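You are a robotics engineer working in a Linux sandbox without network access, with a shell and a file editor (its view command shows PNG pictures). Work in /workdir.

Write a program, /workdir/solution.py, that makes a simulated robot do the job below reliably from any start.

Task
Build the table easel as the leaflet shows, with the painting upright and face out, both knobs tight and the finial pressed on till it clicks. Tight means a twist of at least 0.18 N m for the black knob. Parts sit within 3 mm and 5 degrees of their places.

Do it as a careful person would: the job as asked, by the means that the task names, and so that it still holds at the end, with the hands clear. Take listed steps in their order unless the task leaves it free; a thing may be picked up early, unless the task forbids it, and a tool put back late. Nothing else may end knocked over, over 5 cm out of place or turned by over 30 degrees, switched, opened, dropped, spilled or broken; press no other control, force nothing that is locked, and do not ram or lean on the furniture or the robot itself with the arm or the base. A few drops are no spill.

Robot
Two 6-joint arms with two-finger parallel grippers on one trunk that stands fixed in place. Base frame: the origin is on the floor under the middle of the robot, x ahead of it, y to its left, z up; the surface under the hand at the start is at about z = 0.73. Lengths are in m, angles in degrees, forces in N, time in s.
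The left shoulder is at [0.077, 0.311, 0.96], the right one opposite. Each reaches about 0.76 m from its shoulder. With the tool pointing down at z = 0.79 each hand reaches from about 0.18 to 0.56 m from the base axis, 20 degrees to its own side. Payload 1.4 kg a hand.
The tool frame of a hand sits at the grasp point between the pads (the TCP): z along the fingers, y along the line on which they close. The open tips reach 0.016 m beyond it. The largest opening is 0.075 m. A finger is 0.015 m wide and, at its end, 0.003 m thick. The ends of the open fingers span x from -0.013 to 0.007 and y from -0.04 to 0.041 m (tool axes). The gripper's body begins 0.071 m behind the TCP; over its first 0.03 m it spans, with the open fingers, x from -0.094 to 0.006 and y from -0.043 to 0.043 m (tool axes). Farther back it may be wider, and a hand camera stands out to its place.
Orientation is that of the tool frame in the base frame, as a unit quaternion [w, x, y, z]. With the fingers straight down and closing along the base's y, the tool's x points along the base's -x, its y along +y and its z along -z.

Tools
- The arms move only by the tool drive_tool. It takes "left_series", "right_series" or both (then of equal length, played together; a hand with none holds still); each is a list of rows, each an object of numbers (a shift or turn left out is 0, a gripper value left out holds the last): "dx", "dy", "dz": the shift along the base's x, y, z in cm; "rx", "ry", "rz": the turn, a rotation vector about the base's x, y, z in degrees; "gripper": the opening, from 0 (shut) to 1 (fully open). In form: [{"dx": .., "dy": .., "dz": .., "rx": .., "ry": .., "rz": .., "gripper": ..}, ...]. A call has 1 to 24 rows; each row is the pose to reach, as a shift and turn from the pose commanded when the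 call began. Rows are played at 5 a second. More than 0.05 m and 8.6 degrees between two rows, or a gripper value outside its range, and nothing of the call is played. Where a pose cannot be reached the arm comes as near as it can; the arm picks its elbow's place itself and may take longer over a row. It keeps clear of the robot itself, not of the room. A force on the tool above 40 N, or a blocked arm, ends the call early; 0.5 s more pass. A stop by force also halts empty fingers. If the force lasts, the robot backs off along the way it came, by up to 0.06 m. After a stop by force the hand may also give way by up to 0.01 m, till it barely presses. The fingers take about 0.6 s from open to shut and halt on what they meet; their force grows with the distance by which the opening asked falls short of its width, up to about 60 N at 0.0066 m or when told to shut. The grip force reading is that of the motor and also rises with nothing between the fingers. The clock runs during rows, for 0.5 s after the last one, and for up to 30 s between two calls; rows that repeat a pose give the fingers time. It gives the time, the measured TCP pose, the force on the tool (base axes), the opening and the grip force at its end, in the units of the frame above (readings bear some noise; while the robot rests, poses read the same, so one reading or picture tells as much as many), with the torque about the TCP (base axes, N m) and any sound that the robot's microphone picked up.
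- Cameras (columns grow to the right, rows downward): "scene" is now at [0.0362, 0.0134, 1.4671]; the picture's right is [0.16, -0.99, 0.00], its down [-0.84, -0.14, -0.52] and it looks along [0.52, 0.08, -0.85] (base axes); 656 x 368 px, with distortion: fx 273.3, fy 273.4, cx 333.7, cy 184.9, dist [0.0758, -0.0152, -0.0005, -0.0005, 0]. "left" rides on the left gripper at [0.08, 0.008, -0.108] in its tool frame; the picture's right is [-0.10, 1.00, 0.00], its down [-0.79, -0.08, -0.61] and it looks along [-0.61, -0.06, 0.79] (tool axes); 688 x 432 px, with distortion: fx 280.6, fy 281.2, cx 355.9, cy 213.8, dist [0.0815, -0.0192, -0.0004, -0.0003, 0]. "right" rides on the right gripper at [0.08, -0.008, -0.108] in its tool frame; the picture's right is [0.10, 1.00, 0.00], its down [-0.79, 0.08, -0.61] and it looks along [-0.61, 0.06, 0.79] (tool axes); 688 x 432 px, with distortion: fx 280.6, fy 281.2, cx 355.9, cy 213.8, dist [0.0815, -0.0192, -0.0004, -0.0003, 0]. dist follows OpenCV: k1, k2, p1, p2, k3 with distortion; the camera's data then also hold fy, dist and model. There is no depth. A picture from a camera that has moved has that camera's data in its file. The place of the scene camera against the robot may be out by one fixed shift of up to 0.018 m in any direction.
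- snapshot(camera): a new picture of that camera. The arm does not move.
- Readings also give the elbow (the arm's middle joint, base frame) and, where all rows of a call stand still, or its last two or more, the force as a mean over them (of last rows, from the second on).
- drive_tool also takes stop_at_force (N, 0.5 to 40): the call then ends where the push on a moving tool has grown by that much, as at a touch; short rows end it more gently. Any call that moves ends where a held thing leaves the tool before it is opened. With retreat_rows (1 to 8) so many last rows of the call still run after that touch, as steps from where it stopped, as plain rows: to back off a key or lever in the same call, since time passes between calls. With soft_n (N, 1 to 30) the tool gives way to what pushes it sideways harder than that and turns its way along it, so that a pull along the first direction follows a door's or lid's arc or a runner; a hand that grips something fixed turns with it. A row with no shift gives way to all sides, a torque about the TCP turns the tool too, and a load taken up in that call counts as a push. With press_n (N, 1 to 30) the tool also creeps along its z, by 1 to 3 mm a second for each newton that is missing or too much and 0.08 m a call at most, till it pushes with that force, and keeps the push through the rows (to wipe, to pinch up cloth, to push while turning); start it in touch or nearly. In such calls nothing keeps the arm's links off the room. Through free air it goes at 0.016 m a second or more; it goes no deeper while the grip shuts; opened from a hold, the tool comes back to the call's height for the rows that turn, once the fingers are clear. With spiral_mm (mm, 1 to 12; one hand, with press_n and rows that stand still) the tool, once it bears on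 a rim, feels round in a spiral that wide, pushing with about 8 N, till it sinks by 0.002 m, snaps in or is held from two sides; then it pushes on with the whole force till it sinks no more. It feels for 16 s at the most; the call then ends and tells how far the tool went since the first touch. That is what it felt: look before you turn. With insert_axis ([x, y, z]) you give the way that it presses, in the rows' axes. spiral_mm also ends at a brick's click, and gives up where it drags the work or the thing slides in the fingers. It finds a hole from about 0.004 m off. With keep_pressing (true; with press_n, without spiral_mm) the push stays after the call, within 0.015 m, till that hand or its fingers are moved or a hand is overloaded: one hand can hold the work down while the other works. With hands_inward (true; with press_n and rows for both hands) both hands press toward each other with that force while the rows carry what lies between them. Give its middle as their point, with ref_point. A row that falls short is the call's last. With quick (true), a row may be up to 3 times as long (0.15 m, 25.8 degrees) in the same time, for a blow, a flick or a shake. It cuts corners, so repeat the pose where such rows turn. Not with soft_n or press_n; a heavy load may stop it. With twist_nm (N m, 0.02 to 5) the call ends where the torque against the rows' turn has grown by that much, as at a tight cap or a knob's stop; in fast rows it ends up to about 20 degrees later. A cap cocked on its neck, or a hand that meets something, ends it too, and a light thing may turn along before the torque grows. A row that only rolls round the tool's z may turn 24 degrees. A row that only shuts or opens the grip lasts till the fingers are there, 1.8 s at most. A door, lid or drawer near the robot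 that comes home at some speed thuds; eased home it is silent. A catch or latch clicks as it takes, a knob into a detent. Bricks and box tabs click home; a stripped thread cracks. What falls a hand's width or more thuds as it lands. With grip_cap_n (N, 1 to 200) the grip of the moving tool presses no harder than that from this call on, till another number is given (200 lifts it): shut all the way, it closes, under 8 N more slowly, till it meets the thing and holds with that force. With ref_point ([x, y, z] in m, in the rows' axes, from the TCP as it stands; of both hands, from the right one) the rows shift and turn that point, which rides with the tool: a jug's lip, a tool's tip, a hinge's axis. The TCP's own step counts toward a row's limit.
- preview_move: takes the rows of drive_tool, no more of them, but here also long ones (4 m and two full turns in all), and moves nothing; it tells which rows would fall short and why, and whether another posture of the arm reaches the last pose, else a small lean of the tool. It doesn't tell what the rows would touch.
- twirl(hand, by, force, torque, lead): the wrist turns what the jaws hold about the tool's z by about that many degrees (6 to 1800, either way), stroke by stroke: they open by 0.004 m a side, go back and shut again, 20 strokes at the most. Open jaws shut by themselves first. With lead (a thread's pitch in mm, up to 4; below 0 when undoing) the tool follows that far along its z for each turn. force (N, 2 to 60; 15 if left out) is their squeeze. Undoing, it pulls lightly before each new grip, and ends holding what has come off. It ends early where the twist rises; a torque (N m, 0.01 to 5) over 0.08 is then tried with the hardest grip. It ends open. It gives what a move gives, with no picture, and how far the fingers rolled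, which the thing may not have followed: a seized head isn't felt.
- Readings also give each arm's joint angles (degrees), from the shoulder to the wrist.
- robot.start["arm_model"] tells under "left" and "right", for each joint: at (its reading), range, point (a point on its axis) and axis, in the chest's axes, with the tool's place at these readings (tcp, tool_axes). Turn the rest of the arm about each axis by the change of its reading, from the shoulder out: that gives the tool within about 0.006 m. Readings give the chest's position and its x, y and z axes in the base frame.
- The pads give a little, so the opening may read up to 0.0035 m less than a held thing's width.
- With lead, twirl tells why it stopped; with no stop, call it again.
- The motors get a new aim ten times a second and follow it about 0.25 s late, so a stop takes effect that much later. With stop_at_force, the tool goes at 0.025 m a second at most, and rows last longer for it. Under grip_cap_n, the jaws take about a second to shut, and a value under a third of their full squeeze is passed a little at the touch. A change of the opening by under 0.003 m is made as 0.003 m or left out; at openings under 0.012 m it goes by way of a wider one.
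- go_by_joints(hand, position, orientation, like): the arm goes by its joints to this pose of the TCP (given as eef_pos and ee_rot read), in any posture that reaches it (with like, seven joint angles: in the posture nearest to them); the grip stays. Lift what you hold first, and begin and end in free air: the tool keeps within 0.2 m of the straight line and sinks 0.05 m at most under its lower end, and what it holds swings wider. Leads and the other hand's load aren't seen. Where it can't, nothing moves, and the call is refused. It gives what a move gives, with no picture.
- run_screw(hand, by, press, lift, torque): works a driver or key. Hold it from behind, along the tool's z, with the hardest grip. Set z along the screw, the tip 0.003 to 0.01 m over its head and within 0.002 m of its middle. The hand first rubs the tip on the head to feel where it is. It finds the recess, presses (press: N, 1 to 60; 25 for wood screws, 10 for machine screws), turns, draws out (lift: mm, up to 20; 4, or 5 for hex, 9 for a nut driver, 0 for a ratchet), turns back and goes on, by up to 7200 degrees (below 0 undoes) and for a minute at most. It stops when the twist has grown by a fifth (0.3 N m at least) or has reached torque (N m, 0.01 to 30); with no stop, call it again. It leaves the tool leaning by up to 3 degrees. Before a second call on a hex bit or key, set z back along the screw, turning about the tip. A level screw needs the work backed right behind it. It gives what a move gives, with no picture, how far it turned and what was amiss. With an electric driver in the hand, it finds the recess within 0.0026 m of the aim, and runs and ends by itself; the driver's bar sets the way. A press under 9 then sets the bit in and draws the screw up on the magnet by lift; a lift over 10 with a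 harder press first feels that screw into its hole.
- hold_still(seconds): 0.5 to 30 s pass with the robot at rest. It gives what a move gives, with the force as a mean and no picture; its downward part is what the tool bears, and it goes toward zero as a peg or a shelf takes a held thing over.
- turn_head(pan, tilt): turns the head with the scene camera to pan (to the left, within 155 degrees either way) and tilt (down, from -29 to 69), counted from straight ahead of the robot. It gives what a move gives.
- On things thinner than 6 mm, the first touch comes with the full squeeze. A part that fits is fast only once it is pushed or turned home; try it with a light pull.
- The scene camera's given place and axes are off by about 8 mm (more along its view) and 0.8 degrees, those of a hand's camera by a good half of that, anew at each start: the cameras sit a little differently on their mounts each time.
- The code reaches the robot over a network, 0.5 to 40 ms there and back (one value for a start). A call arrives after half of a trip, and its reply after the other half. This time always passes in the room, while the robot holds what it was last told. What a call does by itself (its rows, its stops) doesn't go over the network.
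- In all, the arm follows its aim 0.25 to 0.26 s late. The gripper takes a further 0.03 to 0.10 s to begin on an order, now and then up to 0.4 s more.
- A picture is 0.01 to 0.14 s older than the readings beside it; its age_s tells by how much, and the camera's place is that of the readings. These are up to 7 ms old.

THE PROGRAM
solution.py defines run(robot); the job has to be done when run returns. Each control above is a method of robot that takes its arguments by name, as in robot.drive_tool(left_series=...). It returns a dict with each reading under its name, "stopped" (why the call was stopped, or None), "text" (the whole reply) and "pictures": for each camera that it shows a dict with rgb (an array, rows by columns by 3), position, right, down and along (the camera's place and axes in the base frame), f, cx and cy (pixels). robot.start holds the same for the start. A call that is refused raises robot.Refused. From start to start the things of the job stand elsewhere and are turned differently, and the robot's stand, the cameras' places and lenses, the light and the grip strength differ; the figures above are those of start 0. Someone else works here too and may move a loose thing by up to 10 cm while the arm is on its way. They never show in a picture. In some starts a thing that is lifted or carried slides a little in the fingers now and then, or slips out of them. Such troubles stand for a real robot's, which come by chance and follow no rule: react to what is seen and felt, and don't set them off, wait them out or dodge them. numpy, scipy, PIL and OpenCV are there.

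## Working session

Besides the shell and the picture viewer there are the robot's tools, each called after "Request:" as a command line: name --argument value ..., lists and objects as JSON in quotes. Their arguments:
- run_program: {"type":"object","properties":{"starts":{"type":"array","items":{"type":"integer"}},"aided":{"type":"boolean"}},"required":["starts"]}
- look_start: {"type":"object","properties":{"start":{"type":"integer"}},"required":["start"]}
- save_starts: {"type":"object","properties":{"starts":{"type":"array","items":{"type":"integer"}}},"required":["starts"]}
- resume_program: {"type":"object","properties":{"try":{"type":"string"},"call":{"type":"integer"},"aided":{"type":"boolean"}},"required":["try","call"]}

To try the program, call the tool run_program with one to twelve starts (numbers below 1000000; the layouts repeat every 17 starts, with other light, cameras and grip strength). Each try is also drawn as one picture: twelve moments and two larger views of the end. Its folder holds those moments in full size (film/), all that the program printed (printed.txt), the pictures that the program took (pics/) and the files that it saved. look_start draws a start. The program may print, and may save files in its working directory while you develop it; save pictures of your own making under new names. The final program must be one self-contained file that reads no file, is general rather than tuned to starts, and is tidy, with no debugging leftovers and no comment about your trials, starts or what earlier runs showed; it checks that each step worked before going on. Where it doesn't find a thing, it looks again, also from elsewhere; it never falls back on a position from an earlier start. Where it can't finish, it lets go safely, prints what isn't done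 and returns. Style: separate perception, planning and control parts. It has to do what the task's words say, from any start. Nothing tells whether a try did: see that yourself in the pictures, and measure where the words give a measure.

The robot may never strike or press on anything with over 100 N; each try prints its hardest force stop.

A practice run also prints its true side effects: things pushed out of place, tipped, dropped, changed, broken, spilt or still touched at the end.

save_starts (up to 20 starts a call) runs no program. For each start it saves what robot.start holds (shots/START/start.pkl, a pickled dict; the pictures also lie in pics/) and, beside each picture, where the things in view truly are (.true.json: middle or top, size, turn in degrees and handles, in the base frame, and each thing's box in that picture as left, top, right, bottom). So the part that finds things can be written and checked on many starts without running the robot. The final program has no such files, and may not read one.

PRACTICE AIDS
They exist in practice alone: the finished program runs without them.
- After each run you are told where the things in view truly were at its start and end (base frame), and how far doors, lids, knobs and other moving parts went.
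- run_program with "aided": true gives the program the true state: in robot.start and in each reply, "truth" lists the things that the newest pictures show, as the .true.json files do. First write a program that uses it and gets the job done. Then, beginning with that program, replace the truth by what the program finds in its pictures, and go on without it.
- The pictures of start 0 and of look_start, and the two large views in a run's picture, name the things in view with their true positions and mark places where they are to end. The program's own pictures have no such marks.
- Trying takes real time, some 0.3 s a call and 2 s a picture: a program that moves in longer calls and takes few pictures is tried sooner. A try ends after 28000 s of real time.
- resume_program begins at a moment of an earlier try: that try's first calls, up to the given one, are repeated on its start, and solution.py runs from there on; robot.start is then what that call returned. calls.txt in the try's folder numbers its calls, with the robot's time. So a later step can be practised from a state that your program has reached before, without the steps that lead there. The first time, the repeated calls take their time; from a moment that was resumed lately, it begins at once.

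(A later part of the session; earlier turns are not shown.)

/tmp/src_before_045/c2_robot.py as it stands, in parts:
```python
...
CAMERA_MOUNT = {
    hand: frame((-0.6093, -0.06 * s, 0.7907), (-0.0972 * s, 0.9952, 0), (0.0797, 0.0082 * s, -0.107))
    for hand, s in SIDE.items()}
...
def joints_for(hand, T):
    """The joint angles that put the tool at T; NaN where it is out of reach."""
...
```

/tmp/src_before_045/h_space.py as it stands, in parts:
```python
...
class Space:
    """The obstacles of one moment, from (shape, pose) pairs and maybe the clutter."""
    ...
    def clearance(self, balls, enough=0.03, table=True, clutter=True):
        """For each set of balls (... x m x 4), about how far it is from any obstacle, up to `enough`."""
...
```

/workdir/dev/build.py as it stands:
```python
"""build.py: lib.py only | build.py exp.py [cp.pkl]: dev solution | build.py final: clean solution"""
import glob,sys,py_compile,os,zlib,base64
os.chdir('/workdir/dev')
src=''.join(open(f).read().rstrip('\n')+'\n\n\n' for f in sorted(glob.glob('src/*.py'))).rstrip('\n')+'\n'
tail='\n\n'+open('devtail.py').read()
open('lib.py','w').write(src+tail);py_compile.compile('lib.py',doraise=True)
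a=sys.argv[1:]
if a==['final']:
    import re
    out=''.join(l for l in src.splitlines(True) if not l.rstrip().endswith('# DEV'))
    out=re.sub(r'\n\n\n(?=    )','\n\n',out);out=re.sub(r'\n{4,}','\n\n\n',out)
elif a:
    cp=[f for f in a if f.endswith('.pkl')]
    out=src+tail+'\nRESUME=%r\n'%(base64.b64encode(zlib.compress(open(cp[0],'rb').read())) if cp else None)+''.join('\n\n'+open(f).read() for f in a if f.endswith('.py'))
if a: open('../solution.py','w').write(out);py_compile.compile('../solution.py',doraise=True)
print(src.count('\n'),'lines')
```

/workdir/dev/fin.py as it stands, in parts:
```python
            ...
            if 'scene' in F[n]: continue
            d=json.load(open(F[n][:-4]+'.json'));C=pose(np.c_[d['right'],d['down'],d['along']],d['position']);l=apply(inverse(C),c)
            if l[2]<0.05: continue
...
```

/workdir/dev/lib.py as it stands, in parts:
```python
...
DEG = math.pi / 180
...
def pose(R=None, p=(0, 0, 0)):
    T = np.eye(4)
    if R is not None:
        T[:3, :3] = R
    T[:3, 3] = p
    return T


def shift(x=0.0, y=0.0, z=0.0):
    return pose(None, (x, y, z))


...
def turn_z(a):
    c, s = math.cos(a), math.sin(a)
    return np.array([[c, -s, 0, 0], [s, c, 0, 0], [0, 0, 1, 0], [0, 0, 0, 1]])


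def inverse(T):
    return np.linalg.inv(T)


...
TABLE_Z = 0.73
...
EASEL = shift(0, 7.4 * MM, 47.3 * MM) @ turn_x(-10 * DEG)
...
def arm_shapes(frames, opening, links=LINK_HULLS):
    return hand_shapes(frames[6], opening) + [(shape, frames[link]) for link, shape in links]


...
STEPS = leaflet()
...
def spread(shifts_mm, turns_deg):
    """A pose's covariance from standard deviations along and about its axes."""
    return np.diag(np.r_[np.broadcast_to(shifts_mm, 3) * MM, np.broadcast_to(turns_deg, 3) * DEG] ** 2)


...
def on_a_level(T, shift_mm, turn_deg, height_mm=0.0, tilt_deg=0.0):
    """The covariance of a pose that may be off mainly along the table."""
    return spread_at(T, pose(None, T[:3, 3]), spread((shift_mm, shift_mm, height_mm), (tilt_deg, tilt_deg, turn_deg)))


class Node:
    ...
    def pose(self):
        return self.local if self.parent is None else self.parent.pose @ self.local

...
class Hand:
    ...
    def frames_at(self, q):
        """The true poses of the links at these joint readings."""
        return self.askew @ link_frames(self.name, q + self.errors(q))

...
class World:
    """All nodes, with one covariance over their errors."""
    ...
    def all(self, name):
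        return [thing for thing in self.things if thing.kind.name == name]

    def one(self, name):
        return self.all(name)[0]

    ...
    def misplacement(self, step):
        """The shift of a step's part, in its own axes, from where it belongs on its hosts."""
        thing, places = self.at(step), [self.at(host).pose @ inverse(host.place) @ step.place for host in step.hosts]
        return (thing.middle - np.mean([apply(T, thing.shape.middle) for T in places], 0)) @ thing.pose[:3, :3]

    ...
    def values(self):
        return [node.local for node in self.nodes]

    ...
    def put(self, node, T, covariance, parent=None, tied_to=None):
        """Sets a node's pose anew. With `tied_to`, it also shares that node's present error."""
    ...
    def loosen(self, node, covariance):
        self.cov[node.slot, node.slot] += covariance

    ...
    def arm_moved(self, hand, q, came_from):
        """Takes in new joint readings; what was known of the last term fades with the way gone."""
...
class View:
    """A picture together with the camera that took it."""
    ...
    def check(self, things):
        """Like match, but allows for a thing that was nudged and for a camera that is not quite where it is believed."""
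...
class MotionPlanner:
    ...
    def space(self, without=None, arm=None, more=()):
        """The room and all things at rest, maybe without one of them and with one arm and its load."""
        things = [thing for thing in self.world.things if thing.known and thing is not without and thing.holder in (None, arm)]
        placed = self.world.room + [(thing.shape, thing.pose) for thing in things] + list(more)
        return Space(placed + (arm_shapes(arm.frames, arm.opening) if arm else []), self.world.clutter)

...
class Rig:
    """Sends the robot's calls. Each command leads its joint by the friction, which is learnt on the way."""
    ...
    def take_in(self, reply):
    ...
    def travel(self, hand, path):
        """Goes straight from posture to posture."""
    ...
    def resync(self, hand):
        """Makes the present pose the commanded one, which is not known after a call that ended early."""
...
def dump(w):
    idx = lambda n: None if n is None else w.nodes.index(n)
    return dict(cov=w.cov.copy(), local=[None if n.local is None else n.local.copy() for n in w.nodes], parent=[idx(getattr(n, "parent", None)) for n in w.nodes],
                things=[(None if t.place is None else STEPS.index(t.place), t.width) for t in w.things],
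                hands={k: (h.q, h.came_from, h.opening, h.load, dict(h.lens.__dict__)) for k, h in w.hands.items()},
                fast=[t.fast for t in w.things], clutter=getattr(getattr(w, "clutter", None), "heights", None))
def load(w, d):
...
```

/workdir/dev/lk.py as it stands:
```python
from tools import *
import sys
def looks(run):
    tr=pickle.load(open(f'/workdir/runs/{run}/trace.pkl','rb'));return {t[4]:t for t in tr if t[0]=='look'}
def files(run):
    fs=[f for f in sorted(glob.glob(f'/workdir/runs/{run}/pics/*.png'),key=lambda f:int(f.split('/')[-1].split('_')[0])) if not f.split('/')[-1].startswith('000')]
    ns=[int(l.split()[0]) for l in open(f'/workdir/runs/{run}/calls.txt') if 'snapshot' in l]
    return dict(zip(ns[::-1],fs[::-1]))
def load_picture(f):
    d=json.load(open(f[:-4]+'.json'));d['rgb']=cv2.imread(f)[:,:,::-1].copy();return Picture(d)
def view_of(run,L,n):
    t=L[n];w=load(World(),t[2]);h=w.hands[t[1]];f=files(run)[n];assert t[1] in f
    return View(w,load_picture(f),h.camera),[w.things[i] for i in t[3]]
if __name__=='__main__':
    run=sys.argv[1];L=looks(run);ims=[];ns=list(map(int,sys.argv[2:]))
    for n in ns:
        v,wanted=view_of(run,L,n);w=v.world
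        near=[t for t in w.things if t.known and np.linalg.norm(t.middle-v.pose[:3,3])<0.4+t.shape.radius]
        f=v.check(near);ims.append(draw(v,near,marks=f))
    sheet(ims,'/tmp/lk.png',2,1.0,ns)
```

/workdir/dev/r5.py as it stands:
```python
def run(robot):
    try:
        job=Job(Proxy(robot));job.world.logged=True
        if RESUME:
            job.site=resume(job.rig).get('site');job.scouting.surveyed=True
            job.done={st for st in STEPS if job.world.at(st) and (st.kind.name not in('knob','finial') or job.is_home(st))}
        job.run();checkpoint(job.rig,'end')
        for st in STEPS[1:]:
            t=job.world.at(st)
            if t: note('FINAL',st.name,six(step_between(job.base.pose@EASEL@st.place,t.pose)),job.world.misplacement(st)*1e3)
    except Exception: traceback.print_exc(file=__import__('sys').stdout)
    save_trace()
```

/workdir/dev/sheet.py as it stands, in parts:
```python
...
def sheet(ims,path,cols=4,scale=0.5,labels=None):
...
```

```bash
cd /workdir/dev; python build.py r5.py >/dev/null; cp /tmp/final_v2.py ../solution.py; python - <<'EOF'
from lk import *
F=files('047_start116');T={int(l.split()[0]):l.split()[1] for l in open('/workdir/runs/047_start116/calls.txt')}
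ns=[n for n in sorted(F) if 'scene' in F[n]];print([(n,T[n]) for n in ns])
ims=[cv2.resize(cv2.imread(F[n])[70:290,170:500],None,fx=1.2,fy=1.2) for n in ns[:16]]
sheet(ims,'/tmp/lk.png',4,1.0,ns[:16])
EOF
```

```text
[(4, '5.7'), (56, '157.7'), (101, '235.2'), (151, '323.9'), (180, '366.9'), (221, '446.0'), (275, '553.9'), (299, '609.6'), (308, '622.8'), (382, '759.1'), (457, '891.1'), (533, '1041.2'), (580, '1174.2'), (634, '1319.2'), (688, '1472.6'), (735, '1599.5'), (794, '1760.0'), (852, '1915.4'), (910, '2075.1'), (921, '2096.0'), (983, '2266.7'), (1028, '2385.4')]
```

View /tmp/lk.png

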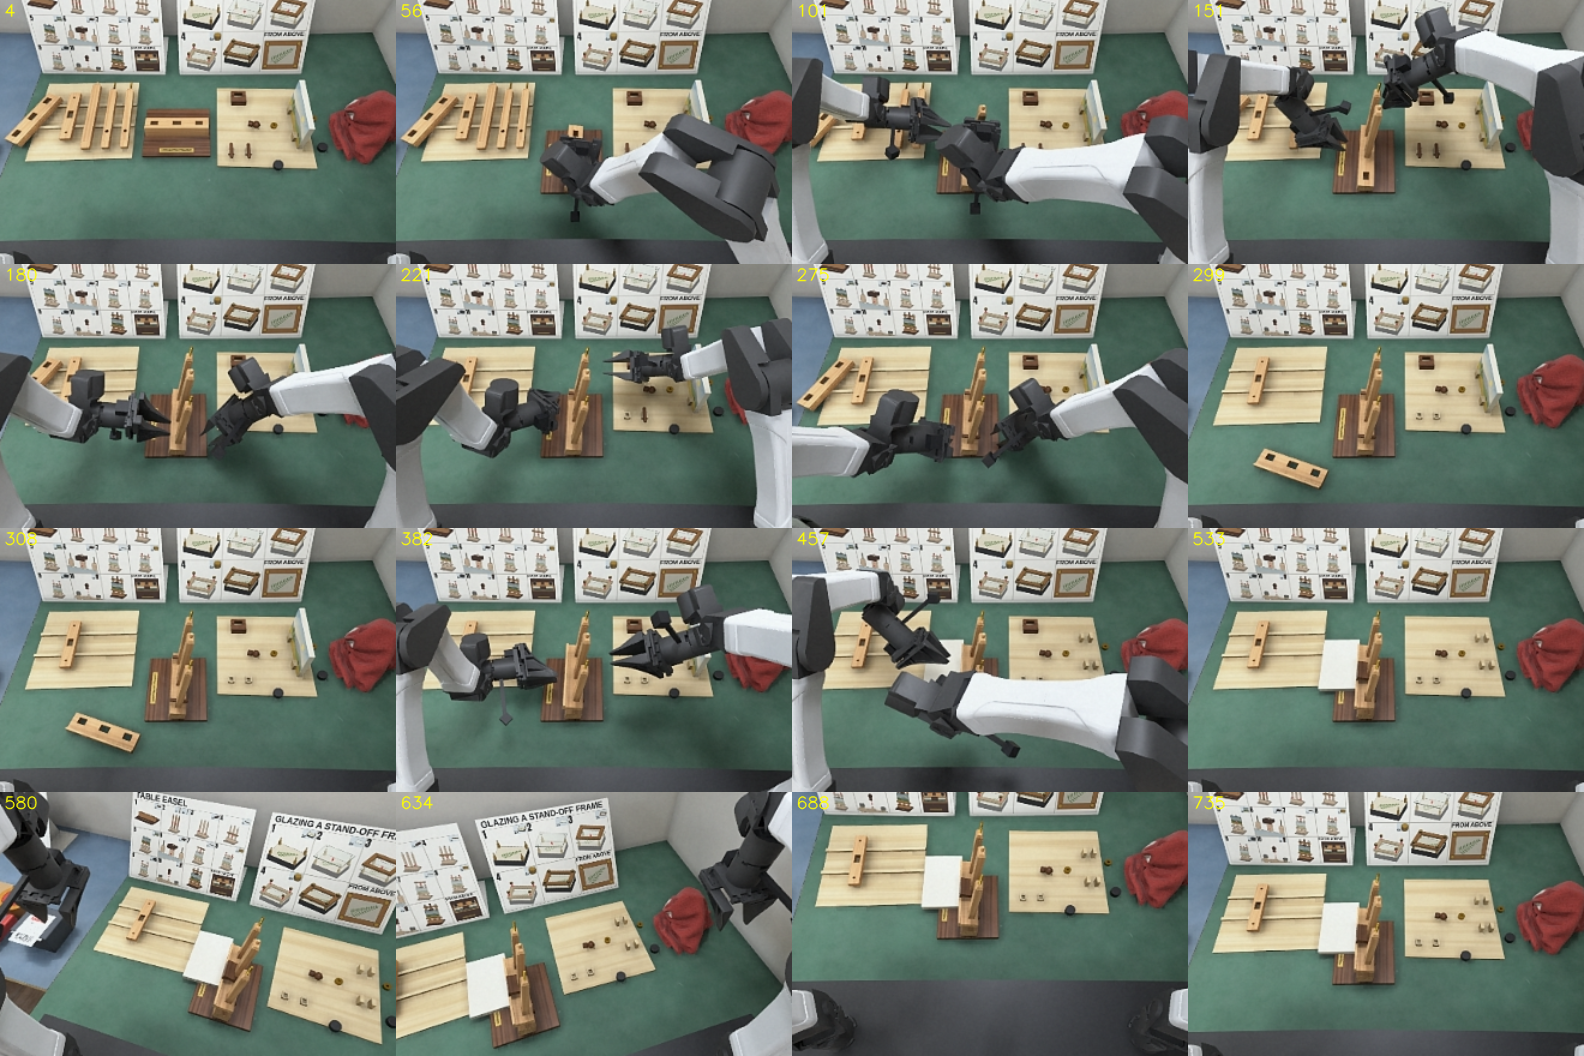

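```bash
cd /workdir/dev; sed -n 405,460p ../runs/047_start116/calls.txt | awk '{printf "%s:%s%s ", $1,$2,substr($4,1,1)}'; python - <<'EOF'
from lk import *
F=files('047_start116');ns=[n for n in sorted(F) if 400<n<457][-16:];print([(n,F[n].split('_')[-1][0]) for n in ns])
sheet([cv2.imread(F[n])[::-1,::-1].copy() for n in ns],'/tmp/lk.png',4,0.62,[f"{n} {F[n].split('_')[-1][0]}" for n in ns])
EOF
```

```text
405:804.4d 406:804.5s 407:806.3d 408:808.2d 409:808.3s 410:808.5s 411:810.1d 412:810.1s 413:810.3s 414:811.4d 415:813.7d 416:813.7s 417:813.9s 418:819.5d 419:819.5s 420:824.4d 421:824.4s 422:828.7d 423:829.6d 424:833.7d 425:837.2d 426:837.2s 427:840.0d 428:840.0s 429:842.0d 430:842.0s 431:844.6d 432:844.6s 433:844.9s 434:850.4d 435:850.4s 436:854.7d 437:854.7s 438:856.8d 439:856.8s 440:857.1s 441:861.5d 442:865.2d 443:865.2s 444:869.7d 445:869.7s 446:872.0d 447:872.0s 448:872.3s 449:875.2d 450:875.2s 451:880.1d 452:884.4d 453:884.4s 454:887.0d 455:887.0s 456:891.1d 457:891.1s 458:896.3d 459:900.4d 460:900.4s [(426, 'r'), (428, 'r'), (430, 'r'), (432, 'r'), (433, 'l'), (435, 'l'), (437, 'l'), (439, 'r'), (440, 'l'), (443, 'l'), (445, 'l'), (447, 'r'), (448, 'l'), (450, 'l'), (453, 'l'), (455, 'l')]
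```

View /tmp/lk.png

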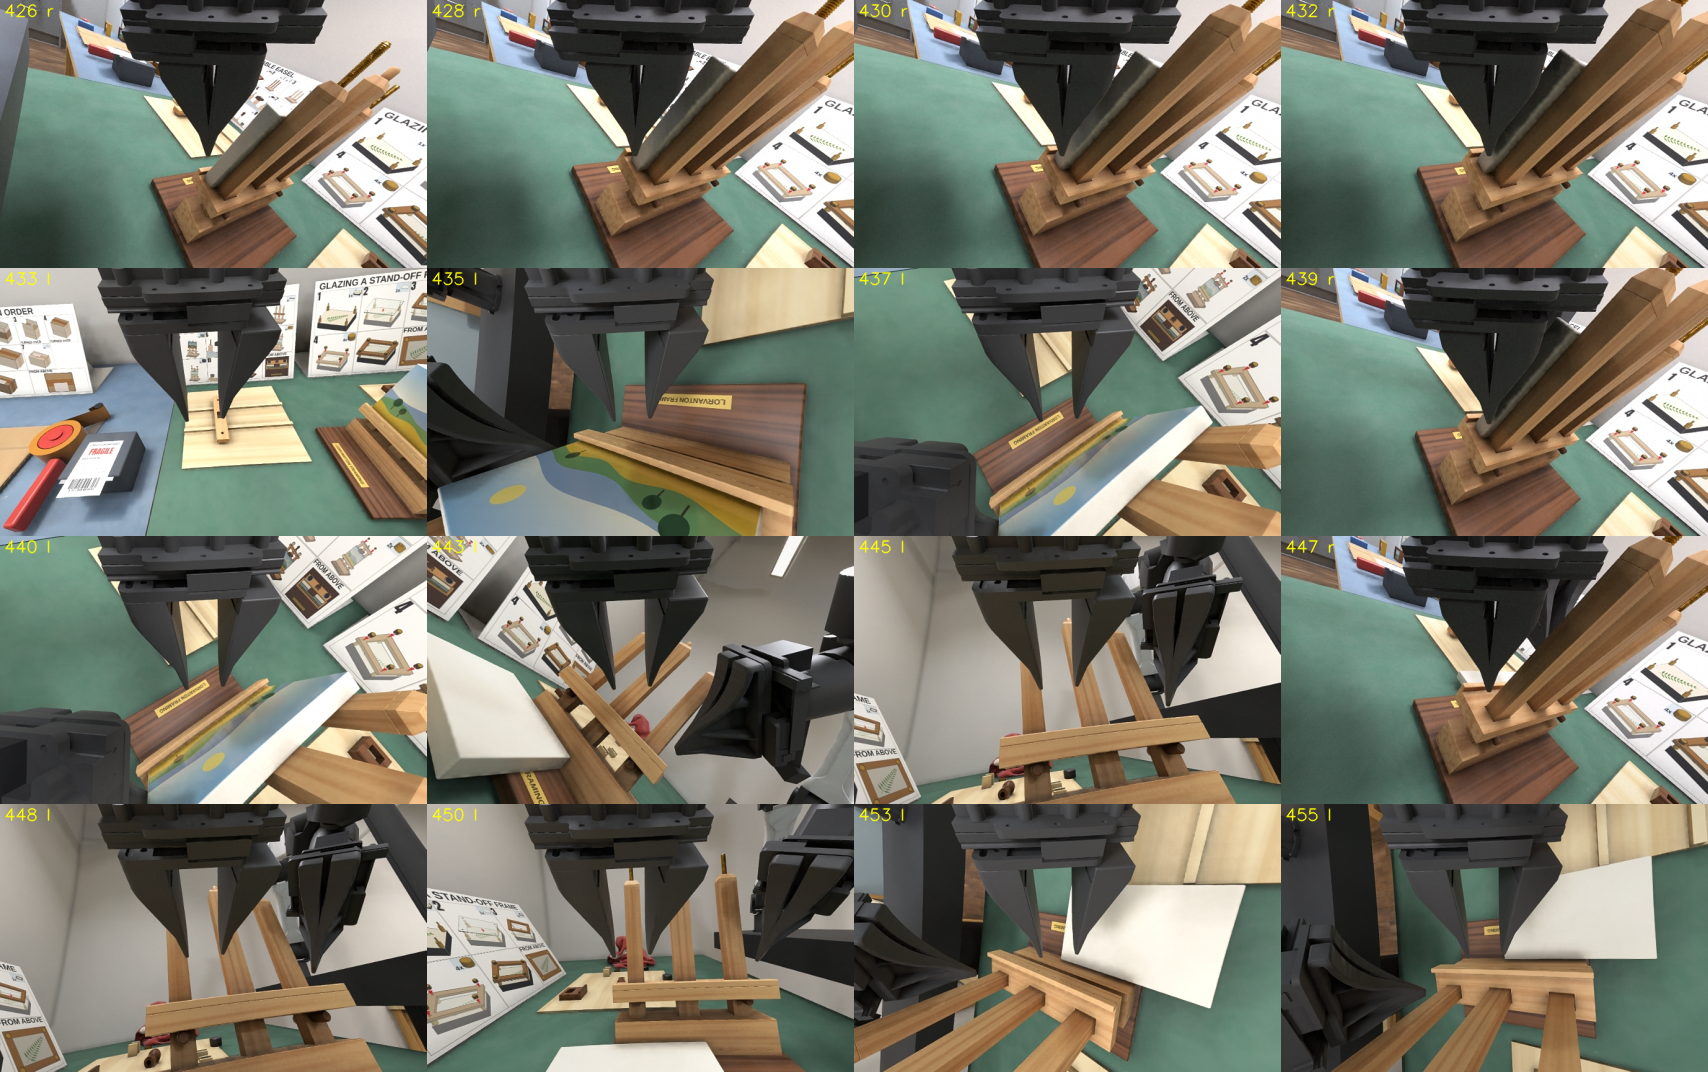

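```bash
cd /workdir/dev; sed -n '1,174p' src/i_motion.py | grep -v "# DEV"; grep -n "def hand_balls" -A32 src/*.py | cut -d- -f3-; grep -n "CAMERA_SHAPE =\|LINK_SHAPES =\|ARM_SHAPES" -A6 src/c2_robot.py | head -50
```

```text
# ======================================================================
# Planning, part 2: paths, and places from which to look
# ======================================================================

PARKED = np.array([-23, 0, 92, 78, 90, -20]) * DEG
RAISED = np.array([0, -20, 85, 55, 90, 0]) * DEG
JOINT_REACH = np.array([0.45, 0.5, 0.4, 0.28, 0.22, 0.13])
LEEWAY = 18 * MM
CLOSE_RANGE, FAR_RANGE = (0.13, 0.27), (0.22, 0.42)


class Setback(Exception):
    """Something did not go as planned; the message tells what."""


class Stopped(Setback):
    """The robot has ended a call early."""


class OutOfReach(Setback):
    def __init__(self, thing):
        super().__init__(f"no hand can reach the {thing.place.name}")


class TurnedRound(Setback):
    def __init__(self, thing):
        super().__init__(f"the {thing.kind.name} is another way round than it seemed")


class Missing(Setback):
    def __init__(self, thing, what="is not where it was"):
        super().__init__(f"the {thing.kind.name} {what}")
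        self.thing = thing


class Slipped(Missing):
    def __init__(self, thing):
        super().__init__(thing, "slipped out of the fingers")


def join_trees(ends, targets, advance):
    """Grows a tree of ways from each end toward the targets, till they meet; gives the whole way."""
    trees = [[[end]] for end in ends]

    def grow(tree, target):
        way = tree[np.linalg.norm(([way[-1] for way in tree] - target) * JOINT_REACH, axis=1).argmin()]
        tree.append(way + [advance(way[-1], target)])
        return tree[-1]

    for k, target in enumerate([ends[1], *targets]):
        first = grow(trees[k % 2], target)
        second = grow(trees[1 - k % 2], first[-1])
        if second[-1] is first[-1]:
            return (first + second[-2::-1])[::1 - 2 * (k % 2)]
    return None


def straightened(way, is_free):
    """Leaves out corners of a way, and draws the others in."""
    way = list(way)
    for share in (0.5, 0.25, 0.25, 0.0):
        k = 1
        while k < len(way) - 1:
            if is_free(way[k - 1], way[k + 1]):
                del way[k]
                continue
            for pull in ((way[k - 1] + way[k + 1]) / 2, way[k - 1], way[k + 1]) if share else ():
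                corner = way[k] + share * (pull - way[k])
                if is_free(way[k - 1], corner) and is_free(corner, way[k + 1]):
                    way[k] = corner
            k += 1
    return np.array(way)


class MotionPlanner:
    def __init__(self, world):
        self.world = world
        self.random = np.random.default_rng(0)

    def space(self, without=None, arm=None, more=()):
        """The room and all things at rest, maybe without one of them and with one arm and its load."""
        things = [thing for thing in self.world.things if thing.known and thing is not without and thing.holder in (None, arm)]
        placed = self.world.room + [(thing.shape, thing.pose) for thing in things] + list(more)
        return Space(placed + (arm_shapes(arm.frames, arm.opening) if arm else []), self.world.clutter)

    def body(self, hand):
        """The balls of a hand and of what it holds."""
        held = self.world.held_by(hand)
        return np.concatenate([hand_balls(hand.opening)] + ([place_balls(held.local, held.kind.balls)] if held else []))

    def clearance(self, hand, q, space, table=True):
        return space.clearance(arm_balls(hand.frames_at(q), np.r_[self.body(hand), BETWEEN_FINGERS]), table=table)

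    def detours(self, hand, start, goal, count):
        """Postures to go by: the two ends lifted and drawn back, and others between and around them."""
        normal = self.random.normal
        tools = tool_at(hand.name, np.array([start, goal]))[self.random.integers(2, size=count)]
        back = np.abs(normal(size=(count, 1))) * 0.06 * tools[:, :3, 2]
        aside = np.c_[normal(size=(count, 2)) * 0.04, np.abs(normal(size=count)) * 0.2]
        tools[:, :3, 3] += aside * self.random.random((count, 1)) - back
        between = start + self.random.random((count, 1)) * (goal - start)
        between += self.random.random((count, 1)) * (RAISED - between) * (0, 1, 1, 0.5, 0.5, 0) + normal(size=(count, 6)) * 18 * DEG
        postures = np.r_[joints_for(hand.name, tools), between]
        return self.random.permutation(postures[joint_room(postures) > 3 * DEG])

    def path(self, hand, goal):
        """Postures between which the arm can go straight to the goal, clear of everything, or None."""
        if not np.all(np.isfinite(goal)):
            raise Setback(f"the {hand.name} arm cannot reach that far")
        space = self.space(arm=self.world.other(hand))
        ends = np.array([hand.q, goal])
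        at_ends = self.clearance(hand, ends, space)

        def advance(a, b, leeway):
            """The farthest posture on the straight way from a to b that the arm gets to."""
            postures = np.linspace(a, b, 2 + int(np.abs(a - b) @ JOINT_REACH / 0.012))
            away = np.linalg.norm((postures[:, None] - ends) * JOINT_REACH, axis=2)
            needed = np.minimum((at_ends - 1.5 * MM + 5 * leeway * away).min(1), leeway)
            for k in range(0, len(postures), 14):
                blocked = self.clearance(hand, postures[k:k + 14], space) <= needed[k:k + 14]
                if blocked.any():
                    return postures[max(k + blocked.argmax() - 3, 0)]
            return b

        for count, leeway in ((40, 1.5 * LEEWAY), (150, LEEWAY), (200, 0.7 * LEEWAY), (300, 0.45 * LEEWAY)):
            way = join_trees(ends, self.detours(hand, *ends, count), functools.partial(advance, leeway=leeway))
            if way is not None:
                return straightened(way, lambda a, b: advance(a, b, leeway) is b)[1:]
        return None

    def way_out(self, hand, length):
        """The pose to which an open hand best draws back from what it has let go."""
        tool, space = hand.pose, self.space(arm=self.world.other(hand))
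        x, _, z = tool[:3, :3].T
        ways = unit([-z, -z + 0.5 * x, -z - 0.5 * x, -z + 0.6 * Z, -z + 2 * Z, Z])
        for share in (1, 0.7, 0.45):
            tools = np.array([[shift(*way * share * length * t) @ tool for t in (0.2, 0.4, 0.7, 1)] for way in ways])
            good = np.flatnonzero(joint_room(hand.rough_joints(tools)).min(1) > min(2 * DEG, joint_room(hand.q) - 0.7 * DEG))
            if len(good):
                gaps = space.clearance(arm_balls(hand.frames_for(tools[good]), self.body(hand)), 0.01)
                return tools[good[np.argmax(gaps.min(1) + 0.2 * gaps.mean(1) + 1.5 * MM * (good == 0))], -1]
        return tool

    def in_the_way(self, hand, tools):
        """Whether the other arm is too near to where this one would be with its tool at some poses."""
        other, frames = self.world.other(hand), hand.frames_for(np.array(tools))
        balls = arm_balls(frames[np.isfinite(frames).all((1, 2, 3))], self.body(hand))
        return Space(arm_shapes(other.frames, other.opening)).clearance(balls, table=False).min(initial=1) < LEEWAY

    def outlooks(self, hand, focus, space, distances, count, shunned=()):
        """Free postures, unlike each other, in which the hand's camera has the focus in plain sight and is at no shunned place."""
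        tries = 6000
        toward = unit(self.random.normal(size=(tries, 3)))
        toward[:, 2] = np.abs(toward[:, 2])
        distance = self.random.uniform(*distances, (tries, 1))
        aside = np.c_[self.random.uniform(-0.5, 0.5, tries), self.random.uniform(-0.5, -0.1, tries), np.ones(tries)]
        cameras = frame(-toward, self.random.normal(size=(tries, 3)), focus + toward * distance) @ inverse(frame(aside, X))
        postures = hand.rough_joints(cameras @ inverse(hand.camera.local))
        is_new = np.all(np.linalg.norm(cameras[:, None, :3, 3] - np.reshape(shunned, (-1, 3)), axis=2) > 0.07, axis=1)
        good = np.flatnonzero((joint_room(postures) > 5 * DEG) & is_new)[:900]
        sight = focus + toward[good, None] * np.linspace(0.045, distance[good, 0], 10, axis=1)[..., None]
        good = good[space.clearance(np.concatenate([sight, np.zeros(sight.shape[:2] + (1,))], 2), clutter=False) > 3 * MM]
        good = good[self.clearance(hand, postures[good], space) > 1.4 * LEEWAY] if len(good) else good
        effort = distance[good, 0] + 0.05 * np.linalg.norm((postures[good] - hand.q) * JOINT_REACH, axis=1)
        return postures[good[distinct(toward[good], -effort, 0.3, count)]]

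    def judge_view(self, hand, posture, judge):
        """What a judge makes of the view that a hand's camera would have in a posture, and a factor for the way there."""
        now, hand.q = hand.q, posture
        view = View(self.world, hand.lens, hand.camera)
        view.aim(spread(0.7, 0.15))
        verdict, hand.q = judge(view), now
        return verdict, 1 + 0.3 * np.linalg.norm((posture - now) * JOINT_REACH)

src/c2_robot.py:150:def hand_balls(*openings):
    """Balls that fill the hand, with the fingers at each of the openings."""
    fingers = [(FINGER_BALLS + (0, opening / 2, 0, 0)) * (1, side, 1, 1) for opening in openings for side in (1, -1)]
    return np.concatenate(fingers + [BODY_BALLS])


def place_balls(T, balls):
    """Balls (m x 4) moved by one pose or many: ... x m x 4."""
    centres = balls[:, :3] @ np.swapaxes(T[..., :3, :3], -1, -2) + T[..., None, :3, 3]
    return np.concatenate([centres, np.broadcast_to(balls[:, 3:], centres.shape[:-1] + (1,))], -1)


def arm_balls(frames, in_hand):
    return np.concatenate([place_balls(frames[..., 6, :, :], in_hand)]
                          + [place_balls(frames[..., link, :, :], balls) for link, balls in LINK_BALLS], -2)


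def hand_shapes(tool, opening):
    """The (shape, pose) pairs of a hand: its two fingers, its body and its camera."""
    fingers = [(FINGER_SHAPES[side], tool @ shift(y=side * opening / 2)) for side in (1, -1)]
    return fingers + [(HAND_SHAPE, tool), (CAMERA_SHAPE, tool)]


def arm_shapes(frames, opening, links=LINK_HULLS):
    return hand_shapes(frames[6], opening) + [(shape, frames[link]) for link, shape in links]


MOUNT = Shape().block(400, 900, 700, 885, -40)
TRUNK = Shape().block(110, 110, 885, 1400).block(200, 200, 1380, 1560)
115:CAMERA_SHAPE = Shape().block(104, 12, -126, -113, 32).block(34, 32, -132, -102, 86)
116:LINK_SHAPES = [(4, Shape().block(130, 66, -33, 33, -30)), (3, Shape().block(84, 70, -40, 50, -8)),
117-               (2, Shape().block(66, 66, 0, 245, -56)), (1, Shape().block(80, 90, -40, 305))]
118-# The robot takes its links for larger than they are when it keeps its arms apart.
119-LINK_HULLS = [(4, Shape().block(142, 78, -39, 39, -30)), (3, Shape().block(100, 86, -48, 58, -8)),
120-              (2, Shape().block(94, 94, -14, 259, -56)), (1, Shape().block(108, 118, -40, 319))]
121-
122-
```

```bash
cd /workdir/dev; sed -n 100,149p src/c2_robot.py; cat > q5.py <<'EOF'
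from lk import *
F=files('047_start116')
def cam(n):
    d=json.load(open(F[n][:-4]+'.json'));return pose(Rotation.from_matrix(np.c_[d['right'],d['down'],d['along']]).as_matrix(),d['position'])
def setq(w,n):
    h=w.hands[F[n].split('_')[-1][:-4]];w.arm_moved(h,joints_for(h.name,cam(n)@inverse(CAMERA_MOUNT[h.name])),np.zeros(6));return h
def view(w,n):
    h=setq(w,n);p=load_picture(F[n]);h.lens=p;return View(w,p,h.camera)
if __name__=='__main__':
    w=World();R=setq(w,426);L=setq(w,433);R.opening=0.0;L.opening=0.034
    B=shift(0.405,0.065,TABLE_Z)@turn_z(math.pi);base=w.one('base');w.put(base,B,on_a_level(B,3,1));base.place=STEPS[0]
    for s,t in zip(STEPS[1:8],[w.one('mast')]+w.all('upright')+w.all('peg')+[w.one('ledge'),w.one('painting')]): w.put(t,B@EASEL@s.place,spread(0.5,0.5),base,base);t.place=s
    P=w.one('painting');E=[t for t in w.things if t.known]
    for n in [n for n in sorted(F) if 405<n<441]:
        v=view(w,n);w.loosen(P,P.surprises);r=v.check([t for t in E if n>415 or t is not P]);print(n,v.camera.parent.name,np.round(list(r.values()),2),w.misplacement(P.place)*1e3,(v.camera.parent.q/DEG).round())
    pickle.dump(dump(w),open('/tmp/w116.pkl','wb'))
    print((joints_for('left',cam(443)@inverse(CAMERA_MOUNT['left']))/DEG).round())
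EOF
python q5.py
```

```text
def make_finger(side):
    rings = [rectangle(x1 - x0, y1 - y0, z, (x0 + x1) / 2, side * (y0 + y1) / 2) for z, x0, x1, y0, y1 in FINGER]
    shape = Shape()
    for k in range(3):
        shape.body(rings[k:k + 2], ends=(0, int(k == 2)))
    x, _, z = (shape.start + shape.end).T / 2 / MM
    outward = (side * shape.face_a[:, 1] > 0.5) | (side * shape.face_b[:, 1] > 0.5)
    shape.trust[(z < -33) | ((x < -5) & (z < 10) & outward)] = 0
    return shape.block(104, 27, -75, -54, -44, side * 15, trust=0)


FINGER_SHAPES = {side: make_finger(side) for side in (1, -1)}
HAND_SHAPE = Shape().block(106, 90, -92, -63, -44).block(58, 58, -165, -92, -44).block(24, 30, -110, -92, -84)
CAMERA_SHAPE = Shape().block(104, 12, -126, -113, 32).block(34, 32, -132, -102, 86)
LINK_SHAPES = [(4, Shape().block(130, 66, -33, 33, -30)), (3, Shape().block(84, 70, -40, 50, -8)),
               (2, Shape().block(66, 66, 0, 245, -56)), (1, Shape().block(80, 90, -40, 305))]
# The robot takes its links for larger than they are when it keeps its arms apart.
LINK_HULLS = [(4, Shape().block(142, 78, -39, 39, -30)), (3, Shape().block(100, 86, -48, 58, -8)),
              (2, Shape().block(94, 94, -14, 259, -56)), (1, Shape().block(108, 118, -40, 319))]


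def finger_balls():
    """Balls (x, y, z, radius) that fill the finger on the +y side, with its pad at y = 0."""
    balls, z = [], 14.8
    while z > -58:
        x0, x1, y0, y1 = (np.interp(z, FINGER[:, 0], FINGER[:, k]) for k in range(1, 5))
        r = (y1 - y0) / 2
        for x in np.linspace(x0 + 1.2 * r, x1 - 0.9 * r, math.ceil((x1 - x0) / max(2 * r, 4.5))):
            balls.append((x, y0 + r, z, r))
        z -= max(1.5 * r, 4.0)
    balls += [(x, y, -61, 8) for x in (-89, -76, 0) for y in (9, 20)]
    return np.array(balls) * MM


FINGER_BALLS = finger_balls()
BETWEEN_FINGERS = FINGER_BALLS[FINGER_BALLS[:, 2] > -35 * MM][::4] * (1, 0, 1, 1)
# The balls of the hand's body and of the links are a little too large, to keep these well clear.
BODY_BALLS = MM * np.add((0, 0, 0, 3),
    [(x, y, -78, 14) for x in np.linspace(-84, -5, 5) for y in (-31, -10, 10, 31)]
    + [(-84, 0, -98, 14)] + [(-44, 0, z, 29) for z in (-105, -125, -145)]
    + [(x, 0, -119, 8) for x in (-5, 10, 25, 40, 55, 68)] + [(85, y, -115, 15) for y in (-6, 6)])
LINK_BALLS = [(link, MM * np.add((0, 0, 0, 8), balls)) for link, balls in (
    (4, [(0, 0, 0, 38), (-40, 0, 0, 38), (-72, 0, 0, 38)]),
    (3, [(0, 0, 0, 46), (-35, 0, 36, 34)]),
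    (2, [(-58, 0, z, 36) for z in (60, 105, 150, 195)]),
    (1, [(0, 0, z, 48) for z in (90, 150, 210)] + [(0, 0, 264, 62)]))]


406 left [0.84 0.89 0.  ] [-0.09 -0.15 -0.04] [  2.  10. 126.  33.  52.  81.]
409 right [0.87 0.71 0.7  0.  ] [-0.06 -0.11 -0.04] [ 52.  36.  69.  50. 111.  48.]
410 left [0.86 0.8 ] [ 0.01 -0.51 -0.14] [  2.  10. 126.  33.  52.  81.]
412 right [0.8  0.66 0.55 0.  ] [ 0.03 -0.5  -0.14] [ 52.  37.  69.  49. 110.  48.]
413 left [0.83 0.79] [0.19 1.24 0.9 ] [  2.  10. 126.  33.  52.  81.]
416 right [0.88 0.81 0.64 0.   0.88 0.72] [1.77 0.86 0.55] [ 54.  33.  66.  56. 111.  50.]
417 left [0.79 0.83 0.85 0.96] [2.86 0.67 0.25] [  2.  10. 126.  33.  52.  81.]
419 right [0.85 0.58 0.81 0.85 0.74] [ 2.72  1.54 -0.2 ] [ 47.  32.  44.  77.  86. 104.]
421 right [0.85 0.77 0.61 0.79 0.83 0.66 0.74 0.  ] [ 2.39 -2.17 -1.21] [ 19.  38. 127. -24.  33.  74.]
426 right [0.79 0.79 0.75 0.85 0.83 0.88 0.59] [ 1.3   1.02 -1.25] [ 71.  23.  99.  34. 116.  12.]
428 right [0.81 0.76 0.8  0.89 0.82 0.   0.64] [ 1.43  0.86 -1.27] [ 68.  28. 100.  27. 115.   9.]
430 right [0.81 0.78 0.78 0.9  0.85 0.56 0.68] [ 2.09  4.32 -1.17] [ 67.  28. 100.  27. 115.   9.]
432 right [0.82 0.78 0.76 0.88 0.81 0.59 0.73] [ 2.91  4.56 -1.34] [ 66.  29.  99.  26. 115.   8.]
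433 left [0.86 0.85 0.83] [-0.71  4.76 -0.21] [-23.   0.  92.  78.  90. -20.]
435 left [0.86 0.86 0.9 ] [ 3.16  2.54 -0.04] [  6.  52.  84.  77.  47. 107.]
437 left [0.93 0.8  0.92 0.89 0.94] [ 1.96  0.91 -0.14] [14. 25. 97. 55. 69. 73.]
439 right [0.82 0.82 0.72 0.9  0.78 0.75 0.73] [-1.14 -0.14 -0.15] [ 66.  29.  98.  28. 115.   7.]
440 left [0.92 0.91 0.81 0.87 0.95] [ 0.17  0.95 -0.18] [14. 25. 96. 55. 69. 72.]
[ -2.  30. 117.  31.  18. -38.]
```

```bash
cd /workdir/dev; cat > q6.py <<'EOF'
from q5 import *
w=load(World(),pickle.load(open('/tmp/w116.pkl','rb')));L,R=w.hands['left'],w.hands['right'];pl=MotionPlanner(w);P=w.one('painting')
goal=joints_for('left',cam(443)@inverse(CAMERA_MOUNT['left']))
sp=pl.space(arm=R);spP=Space([(P.shape,P.pose)]);spR=Space(arm_shapes(R.frames,R.opening));spE=Space([(t.shape,t.pose) for t in w.things if t.known and t is not P])
def cl(q): return [(pl.clearance(L,q,s,table=False)*1e3).round().astype(int) for s in (spP,spE,spR)]
print('ends',cl(np.array([L.q,goal])));print(L.pose[:3,3],L.camera.pose[:3,3],L.frames_at(goal)[6][:3,3],cam(443)[:3,3])
print('straight',*cl(np.linspace(L.q,goal,15)),sep='\n')
for k in range(8):
    path=pl.path(L,goal);way=np.r_[[L.q],path];qs=np.concatenate([np.linspace(a,b,40) for a,b in zip(way,way[1:])])
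    print((path/DEG).round().astype(int).tolist(),[int(c.min()) for c in cl(qs)])
EOF
python q6.py; sed -n '/^class Space/,/^class /p' src/h_space.py | head -50; cat > ../solution.py <<'EOF'
def run(robot):
    print(robot.start["text"][:1500])
    r = robot.snapshot(camera="scene")
    for t in r.get("truth", []):
        if t["name"].split()[-1] in ("base", "painting", "mast"):
            print(t["name"], t["centre"], t.get("yaw"))
    robot.snapshot(camera="left")
    robot.snapshot(camera="right")
EOF
```

```text
ends [array([30, 30]), array([30, 30]), array([30, 30])]
[0.4  0.11 0.91] [0.35 0.09 1.04] [0.37 0.16 0.87] [0.31 0.28 0.84]
straight
[30 30 30 30 30 30 30 30 30 30 30 30 30 30 30]
[30 30 30 30 30 30 30 30 30 30 30 30 30 30 30]
[ 30  14  -5 -18 -16 -10  -1   8  20  30  30  30  30  30  30]
[[14, 22, 78, 76, 69, 72], [16, 13, 74, 73, 64, 8], [-2, 30, 117, 31, 18, -38]] [30, 30, 27]
[[2, 6, 88, 50, 65, 52], [-2, 30, 117, 31, 18, -38]] [30, 30, 29]
[[1, 23, 83, 74, 69, 58], [-2, 30, 117, 31, 18, -38]] [30, 30, 30]
[[7, 13, 88, 48, 74, 54], [4, 13, 89, 42, 67, 33], [-2, 30, 117, 31, 18, -38]] [30, 30, 27]
[[11, 3, 88, 48, 72, 70], [5, -4, 100, 36, 63, 43], [-2, 30, 117, 31, 18, -38]] [30, 30, 28]
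[[7, 27, 96, 50, 65, 67], [0, 31, 100, 41, 61, 58], [-2, 30, 117, 31, 18, -38]] [30, 30, 27]
[[12, 21, 93, 58, 70, 69], [6, -4, 85, 69, 79, 61], [-2, 30, 117, 31, 18, -38]] [30, 30, 28]
[[7, 17, 81, 80, 69, 64], [4, 20, 89, 71, 55, 35], [-2, 30, 117, 31, 18, -38]] [30, 30, 27]
class Space:
    """The obstacles of one moment, from (shape, pose) pairs and maybe the clutter."""

    def __init__(self, placed, clutter=None):
        self.solids, self.clutter = [], clutter
        for shape, T in placed:
            for solid in shape.solids:
                corners, normals = apply(T, solid.corners), solid.planes[:, :3] @ T[:3, :3].T
                self.solids.append((corners.min(0), corners.max(0), normals.T.astype(np.float32),
                                    (solid.planes[:, 3] - normals @ T[:3, 3]).astype(np.float32)))

    def clearance(self, balls, enough=0.03, table=True, clutter=True):
        """For each set of balls (... x m x 4), about how far it is from any obstacle, up to `enough`."""
        flat = balls.reshape(-1, 4).astype(np.float32)
        x, y, z, r = np.ascontiguousarray(flat.T)
        gap = np.minimum(z - r - TABLE_Z, enough) if table else np.full(len(r), enough)
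        if clutter and self.clutter:
            gap = np.minimum(gap, self.clutter.gaps(x, y, z) - r)
        reach = r + enough
        lows, highs = (x - reach, y - reach, z - reach), (x + reach, y + reach, z + reach)
        least, most = np.array([a.min(initial=9) for a in lows]), np.array([a.max(initial=-9) for a in highs])
        for low, high, normals, offsets in self.solids:
            if np.any(least > high) or np.any(most < low):
                continue
            near = np.flatnonzero((lows[2] < high[2]) & (lows[1] < high[1]) & (highs[1] > low[1]))
            near = near[(lows[0][near] < high[0]) & (highs[0][near] > low[0]) & (highs[2][near] > low[2])]
            gap[near] = np.minimum(gap[near], (flat[near, :3] @ normals + offsets).max(1, initial=-9) - r[near])
        return gap.reshape(balls.shape[:-1]).min(-1)


@dataclass(eq=False)
class Grasps:
```

Request:
resume_program --try "047_start116" --call 441 --aided true

```text
start 116: the program ran to its end; ended at 862 s after 3 calls; force stops 0; side effects: none; picture: runs/048_start116/film.png
truly, at the start (base frame, m): easel base middle [0.5, 0.068, 0.756], turned -90.0 degrees; easel upright middle [0.562, 0.225, 0.752], turned -88.0 degrees; stop peg middle [0.432, -0.092, 0.749], turned -91.0 degrees; brass collar middle [0.523, -0.228, 0.74], turned -159.0 degrees; easel upright middle [0.561, 0.279, 0.752], turned -88.0 degrees; stop peg middle [0.431, -0.142, 0.749], turned -91.0 degrees; easel mast middle [0.56, 0.335, 0.752], turned -88.0 degrees; easel ledge middle [0.539, 0.5, 0.754], turned -24.0 degrees; top rail middle [0.551, 0.397, 0.751], turned 2.0 degrees; landscape painting middle [0.527, -0.294, 0.791], turned 179.0 degrees; canvas holder middle [0.628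, -0.126, 0.746], turned 89.0 degrees; black knob middle [0.387, -0.221, 0.744], turned 134.0 degrees; black knob middle [0.448, -0.358, 0.738], turned 21.0 degrees; walnut finial middle [0.523, -0.167, 0.747], turned 75.0 degrees; shipping label middle [0.383, 0.661, 0.805], turned -90.0 degrees; label feeder middle [0.409, 0.661, 0.767], turned -90.0 degrees
truly, at the end (base frame, m): easel base middle [0.405, 0.065, 0.756], turned -180.0 degrees; easel upright middle [0.471, 0.042, 0.869], turned 0.0 degrees; stop peg middle [0.471, 0.054, 0.799], turned 170.0 degrees; brass collar middle [0.523, -0.228, 0.74], turned -159.0 degrees; easel upright middle [0.339, 0.041, 0.869], turned -180.0 degrees; stop peg middle [0.339, 0.054, 0.799], turned 179.0 degrees; brass collar middle [0.552, -0.353, 0.734], turned -160.0 degrees; easel mast middle [0.405, 0.04, 0.87], turned -180.0 degrees; easel ledge middle [0.405, 0.059, 0.815], turned -180.0 degrees; top rail middle [0.551, 0.397, 0.751], turned 2.0 degrees; landscape painting middle [0.477, 0.141, 0.752], turned -179.0 degrees; canvas holder middle [0.628, -0.126, 0.746], turned 89.0 degrees; walnut finial middle [0.519, -0.165, 0.747], turned 142.0 degrees; fittings board middle [0.529, -0.194, 0.745], turned -91.0 degrees; ribbed parts board middle [0.553, 0.352, 0.737], turned -88.0 degrees
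clock: 861.5
left_eef_pos: [0.402, 0.1447, 1.074]
left_ee_rot: [0.157, -0.104, 0.953, -0.239]
left_wrist_force: [1.8, 1.2, -3.9]
left_torque: [-0.07, 0.16, 0.03]
left_grip_width: 0.0274
left_finger_force: 0.0
left_joint angles: [12.7, 7.9, 0.0, 80.1, 64.7, 70.4, 29.9]
left_elbow: [0.1151, 0.2879, 1.2209]
right_eef_pos: [0.297, 0.0706, 0.8647]
right_ee_rot: [0.295, -0.428, 0.853, -0.048]
right_wrist_force: [-3.6, -8.6, -0.4]
right_torque: [0.2, 0.08, -0.01]
right_grip_width: 0.0
right_finger_force: 43.8
right_joint angles: [66.1, 29.3, 0.0, 98.1, 28.0, 115.4, 7.2]
right_elbow: [0.1201, -0.1639, 1.1901]
left joints allow a turn about the tool's z of: [150.0, -90.0]
chest position: [0.0, -0.0001, 0.96]
chest axes: [[1.0, 0.0, 0.0], [0.0, 1.0, 0.0], [0.0, 0.0, 1.0]]
head pan, tilt: [0.1, 57.9]
easel base [0.405, 0.065, 0.756] -180.0
easel mast [0.405, 0.04, 0.87] -180.0
landscape painting [0.477, 0.141, 0.752] -179.0
```

```bash
cd /workdir/dev; cat > r6.py <<'EOF'
def run(robot):
    w=World();rig=Rig(Proxy2(robot),w);L,R=w.hands['left'],w.hands['right']
    def show(tag):
        r=robot.snapshot(camera='scene');t=[(t['name'].split()[-1],t['centre']) for t in r.get('truth',[]) if t['name'].split()[-1] in('painting',)]
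        print(tag,rig.reply['clock'],t,'L',rig.reply['left_eef_pos'],rig.reply['left_wrist_force'],'R',rig.reply['right_eef_pos'],rig.reply['right_wrist_force'],[l for l in rig.reply['text'].split('\n') if 'heard' in l])
    show('start')
    rig.take_in(robot.hold_still(seconds=3));show('held')
    rig.resync(L);show('resync')
    a=L.q.copy();b=np.array([12.7,7.9,80.1,64.7,70.4,29.9])*DEG
    for t in (0.25,0.5,1.0):
        try: rig.travel(L,np.array([a+t*(b-a)]))
        except Setback as e: print(e)
        show(str(t))
class Proxy2:
    def __init__(s,r):
        s._r=r;s.Refused=r.Refused;s.start=dict(r.hold_still(seconds=0.5),pictures={k:r.snapshot(camera=k)['pictures'][k] for k in('left','right')})
    def __getattr__(s,k): return getattr(s._r,k)
EOF
python build.py r6.py; sed -n '/^class Nudging/,/^class Pressing/p' src/m_fitting.py | grep -v "# DEV"
```

```text
4162 lines
class Nudging(Fitting):
    """Pushes a peg or the painting along to its place with the shut fingertips, bit by bit and by eye."""

    def __init__(self, handling, step, thing):
        way = thing.kind.slide * (thing.kind.slide @ way_home(handling.world, step))
        hand, touch = handling.planner.best_nudge(thing, way)
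        super().__init__(handling, step, thing, hand)
        self.open_grasp, self.toward = touch, unit(way)

    @property
    def rest(self):
        return way_home(self.world, self.step) @ self.toward

    @property
    def advance(self):
        """How far the fingertips are beyond the end of the part as it is believed."""
        return ((inverse(self.thing.pose) @ self.hand.pose - self.grasp) @ FINGERTIP)[:3, 3] @ self.toward

    def tool_beyond(self, advance):
        return self.thing.pose @ shift(*advance * self.toward) @ self.grasp

    def sweep(self):
        return [self.tool_beyond(-RUN_UP) @ shift(z=-BACK_OFF), self.tool_beyond(-RUN_UP), self.tool_beyond(self.rest)]

    def push_along(self):
        """The soft arm gives way, so each push is aimed a little farther beyond the place than the last."""
        extra = -1.2 * MM
        for _ in range(8):
            before, rest = self.advance, self.rest
            self.rig.line(self.hand, self.tool_beyond(rest + extra), 0.01, free=False)
            pushed = max(self.advance - max(before, 0.0), 0.0)
            self.thing.local = self.thing.local @ shift(*pushed * self.toward)
            self.world.loosen(self.thing, spread(0.2 + 1.5 * self.thing.kind.slide, 0.3))
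            self.review(0.45 * MM)
            if self.rest < 0.7 * MM:
                return
            extra = max(self.advance - 0.3 * MM, extra + min(0.6 * self.rest, 1.3 * MM))
        raise Setback(f"the {self.step.name} does not slide")

    def run(self):
        self.handling.attempt = self.hand, self.tool_beyond(0.0)
        self.handling.make_room(self.hand, self.sweep())
        self.handling.go(self.hand, self.hand.joints_to_reach(self.sweep()[0]), 0.0)
        try:
            for gap in (RUN_UP, 5 * MM):
                self.handling.look(self.hand, [self.thing])
                self.rig.line(self.hand, self.tool_beyond(-gap), 0.03, free=False)
            self.handling.look(self.hand, [self.thing])
            self.push_along()
        finally:
            entry, start, _ = self.sweep()
            self.rig.line(self.hand, entry, via=[start], free=False)


class Pressing(Fitting):
```

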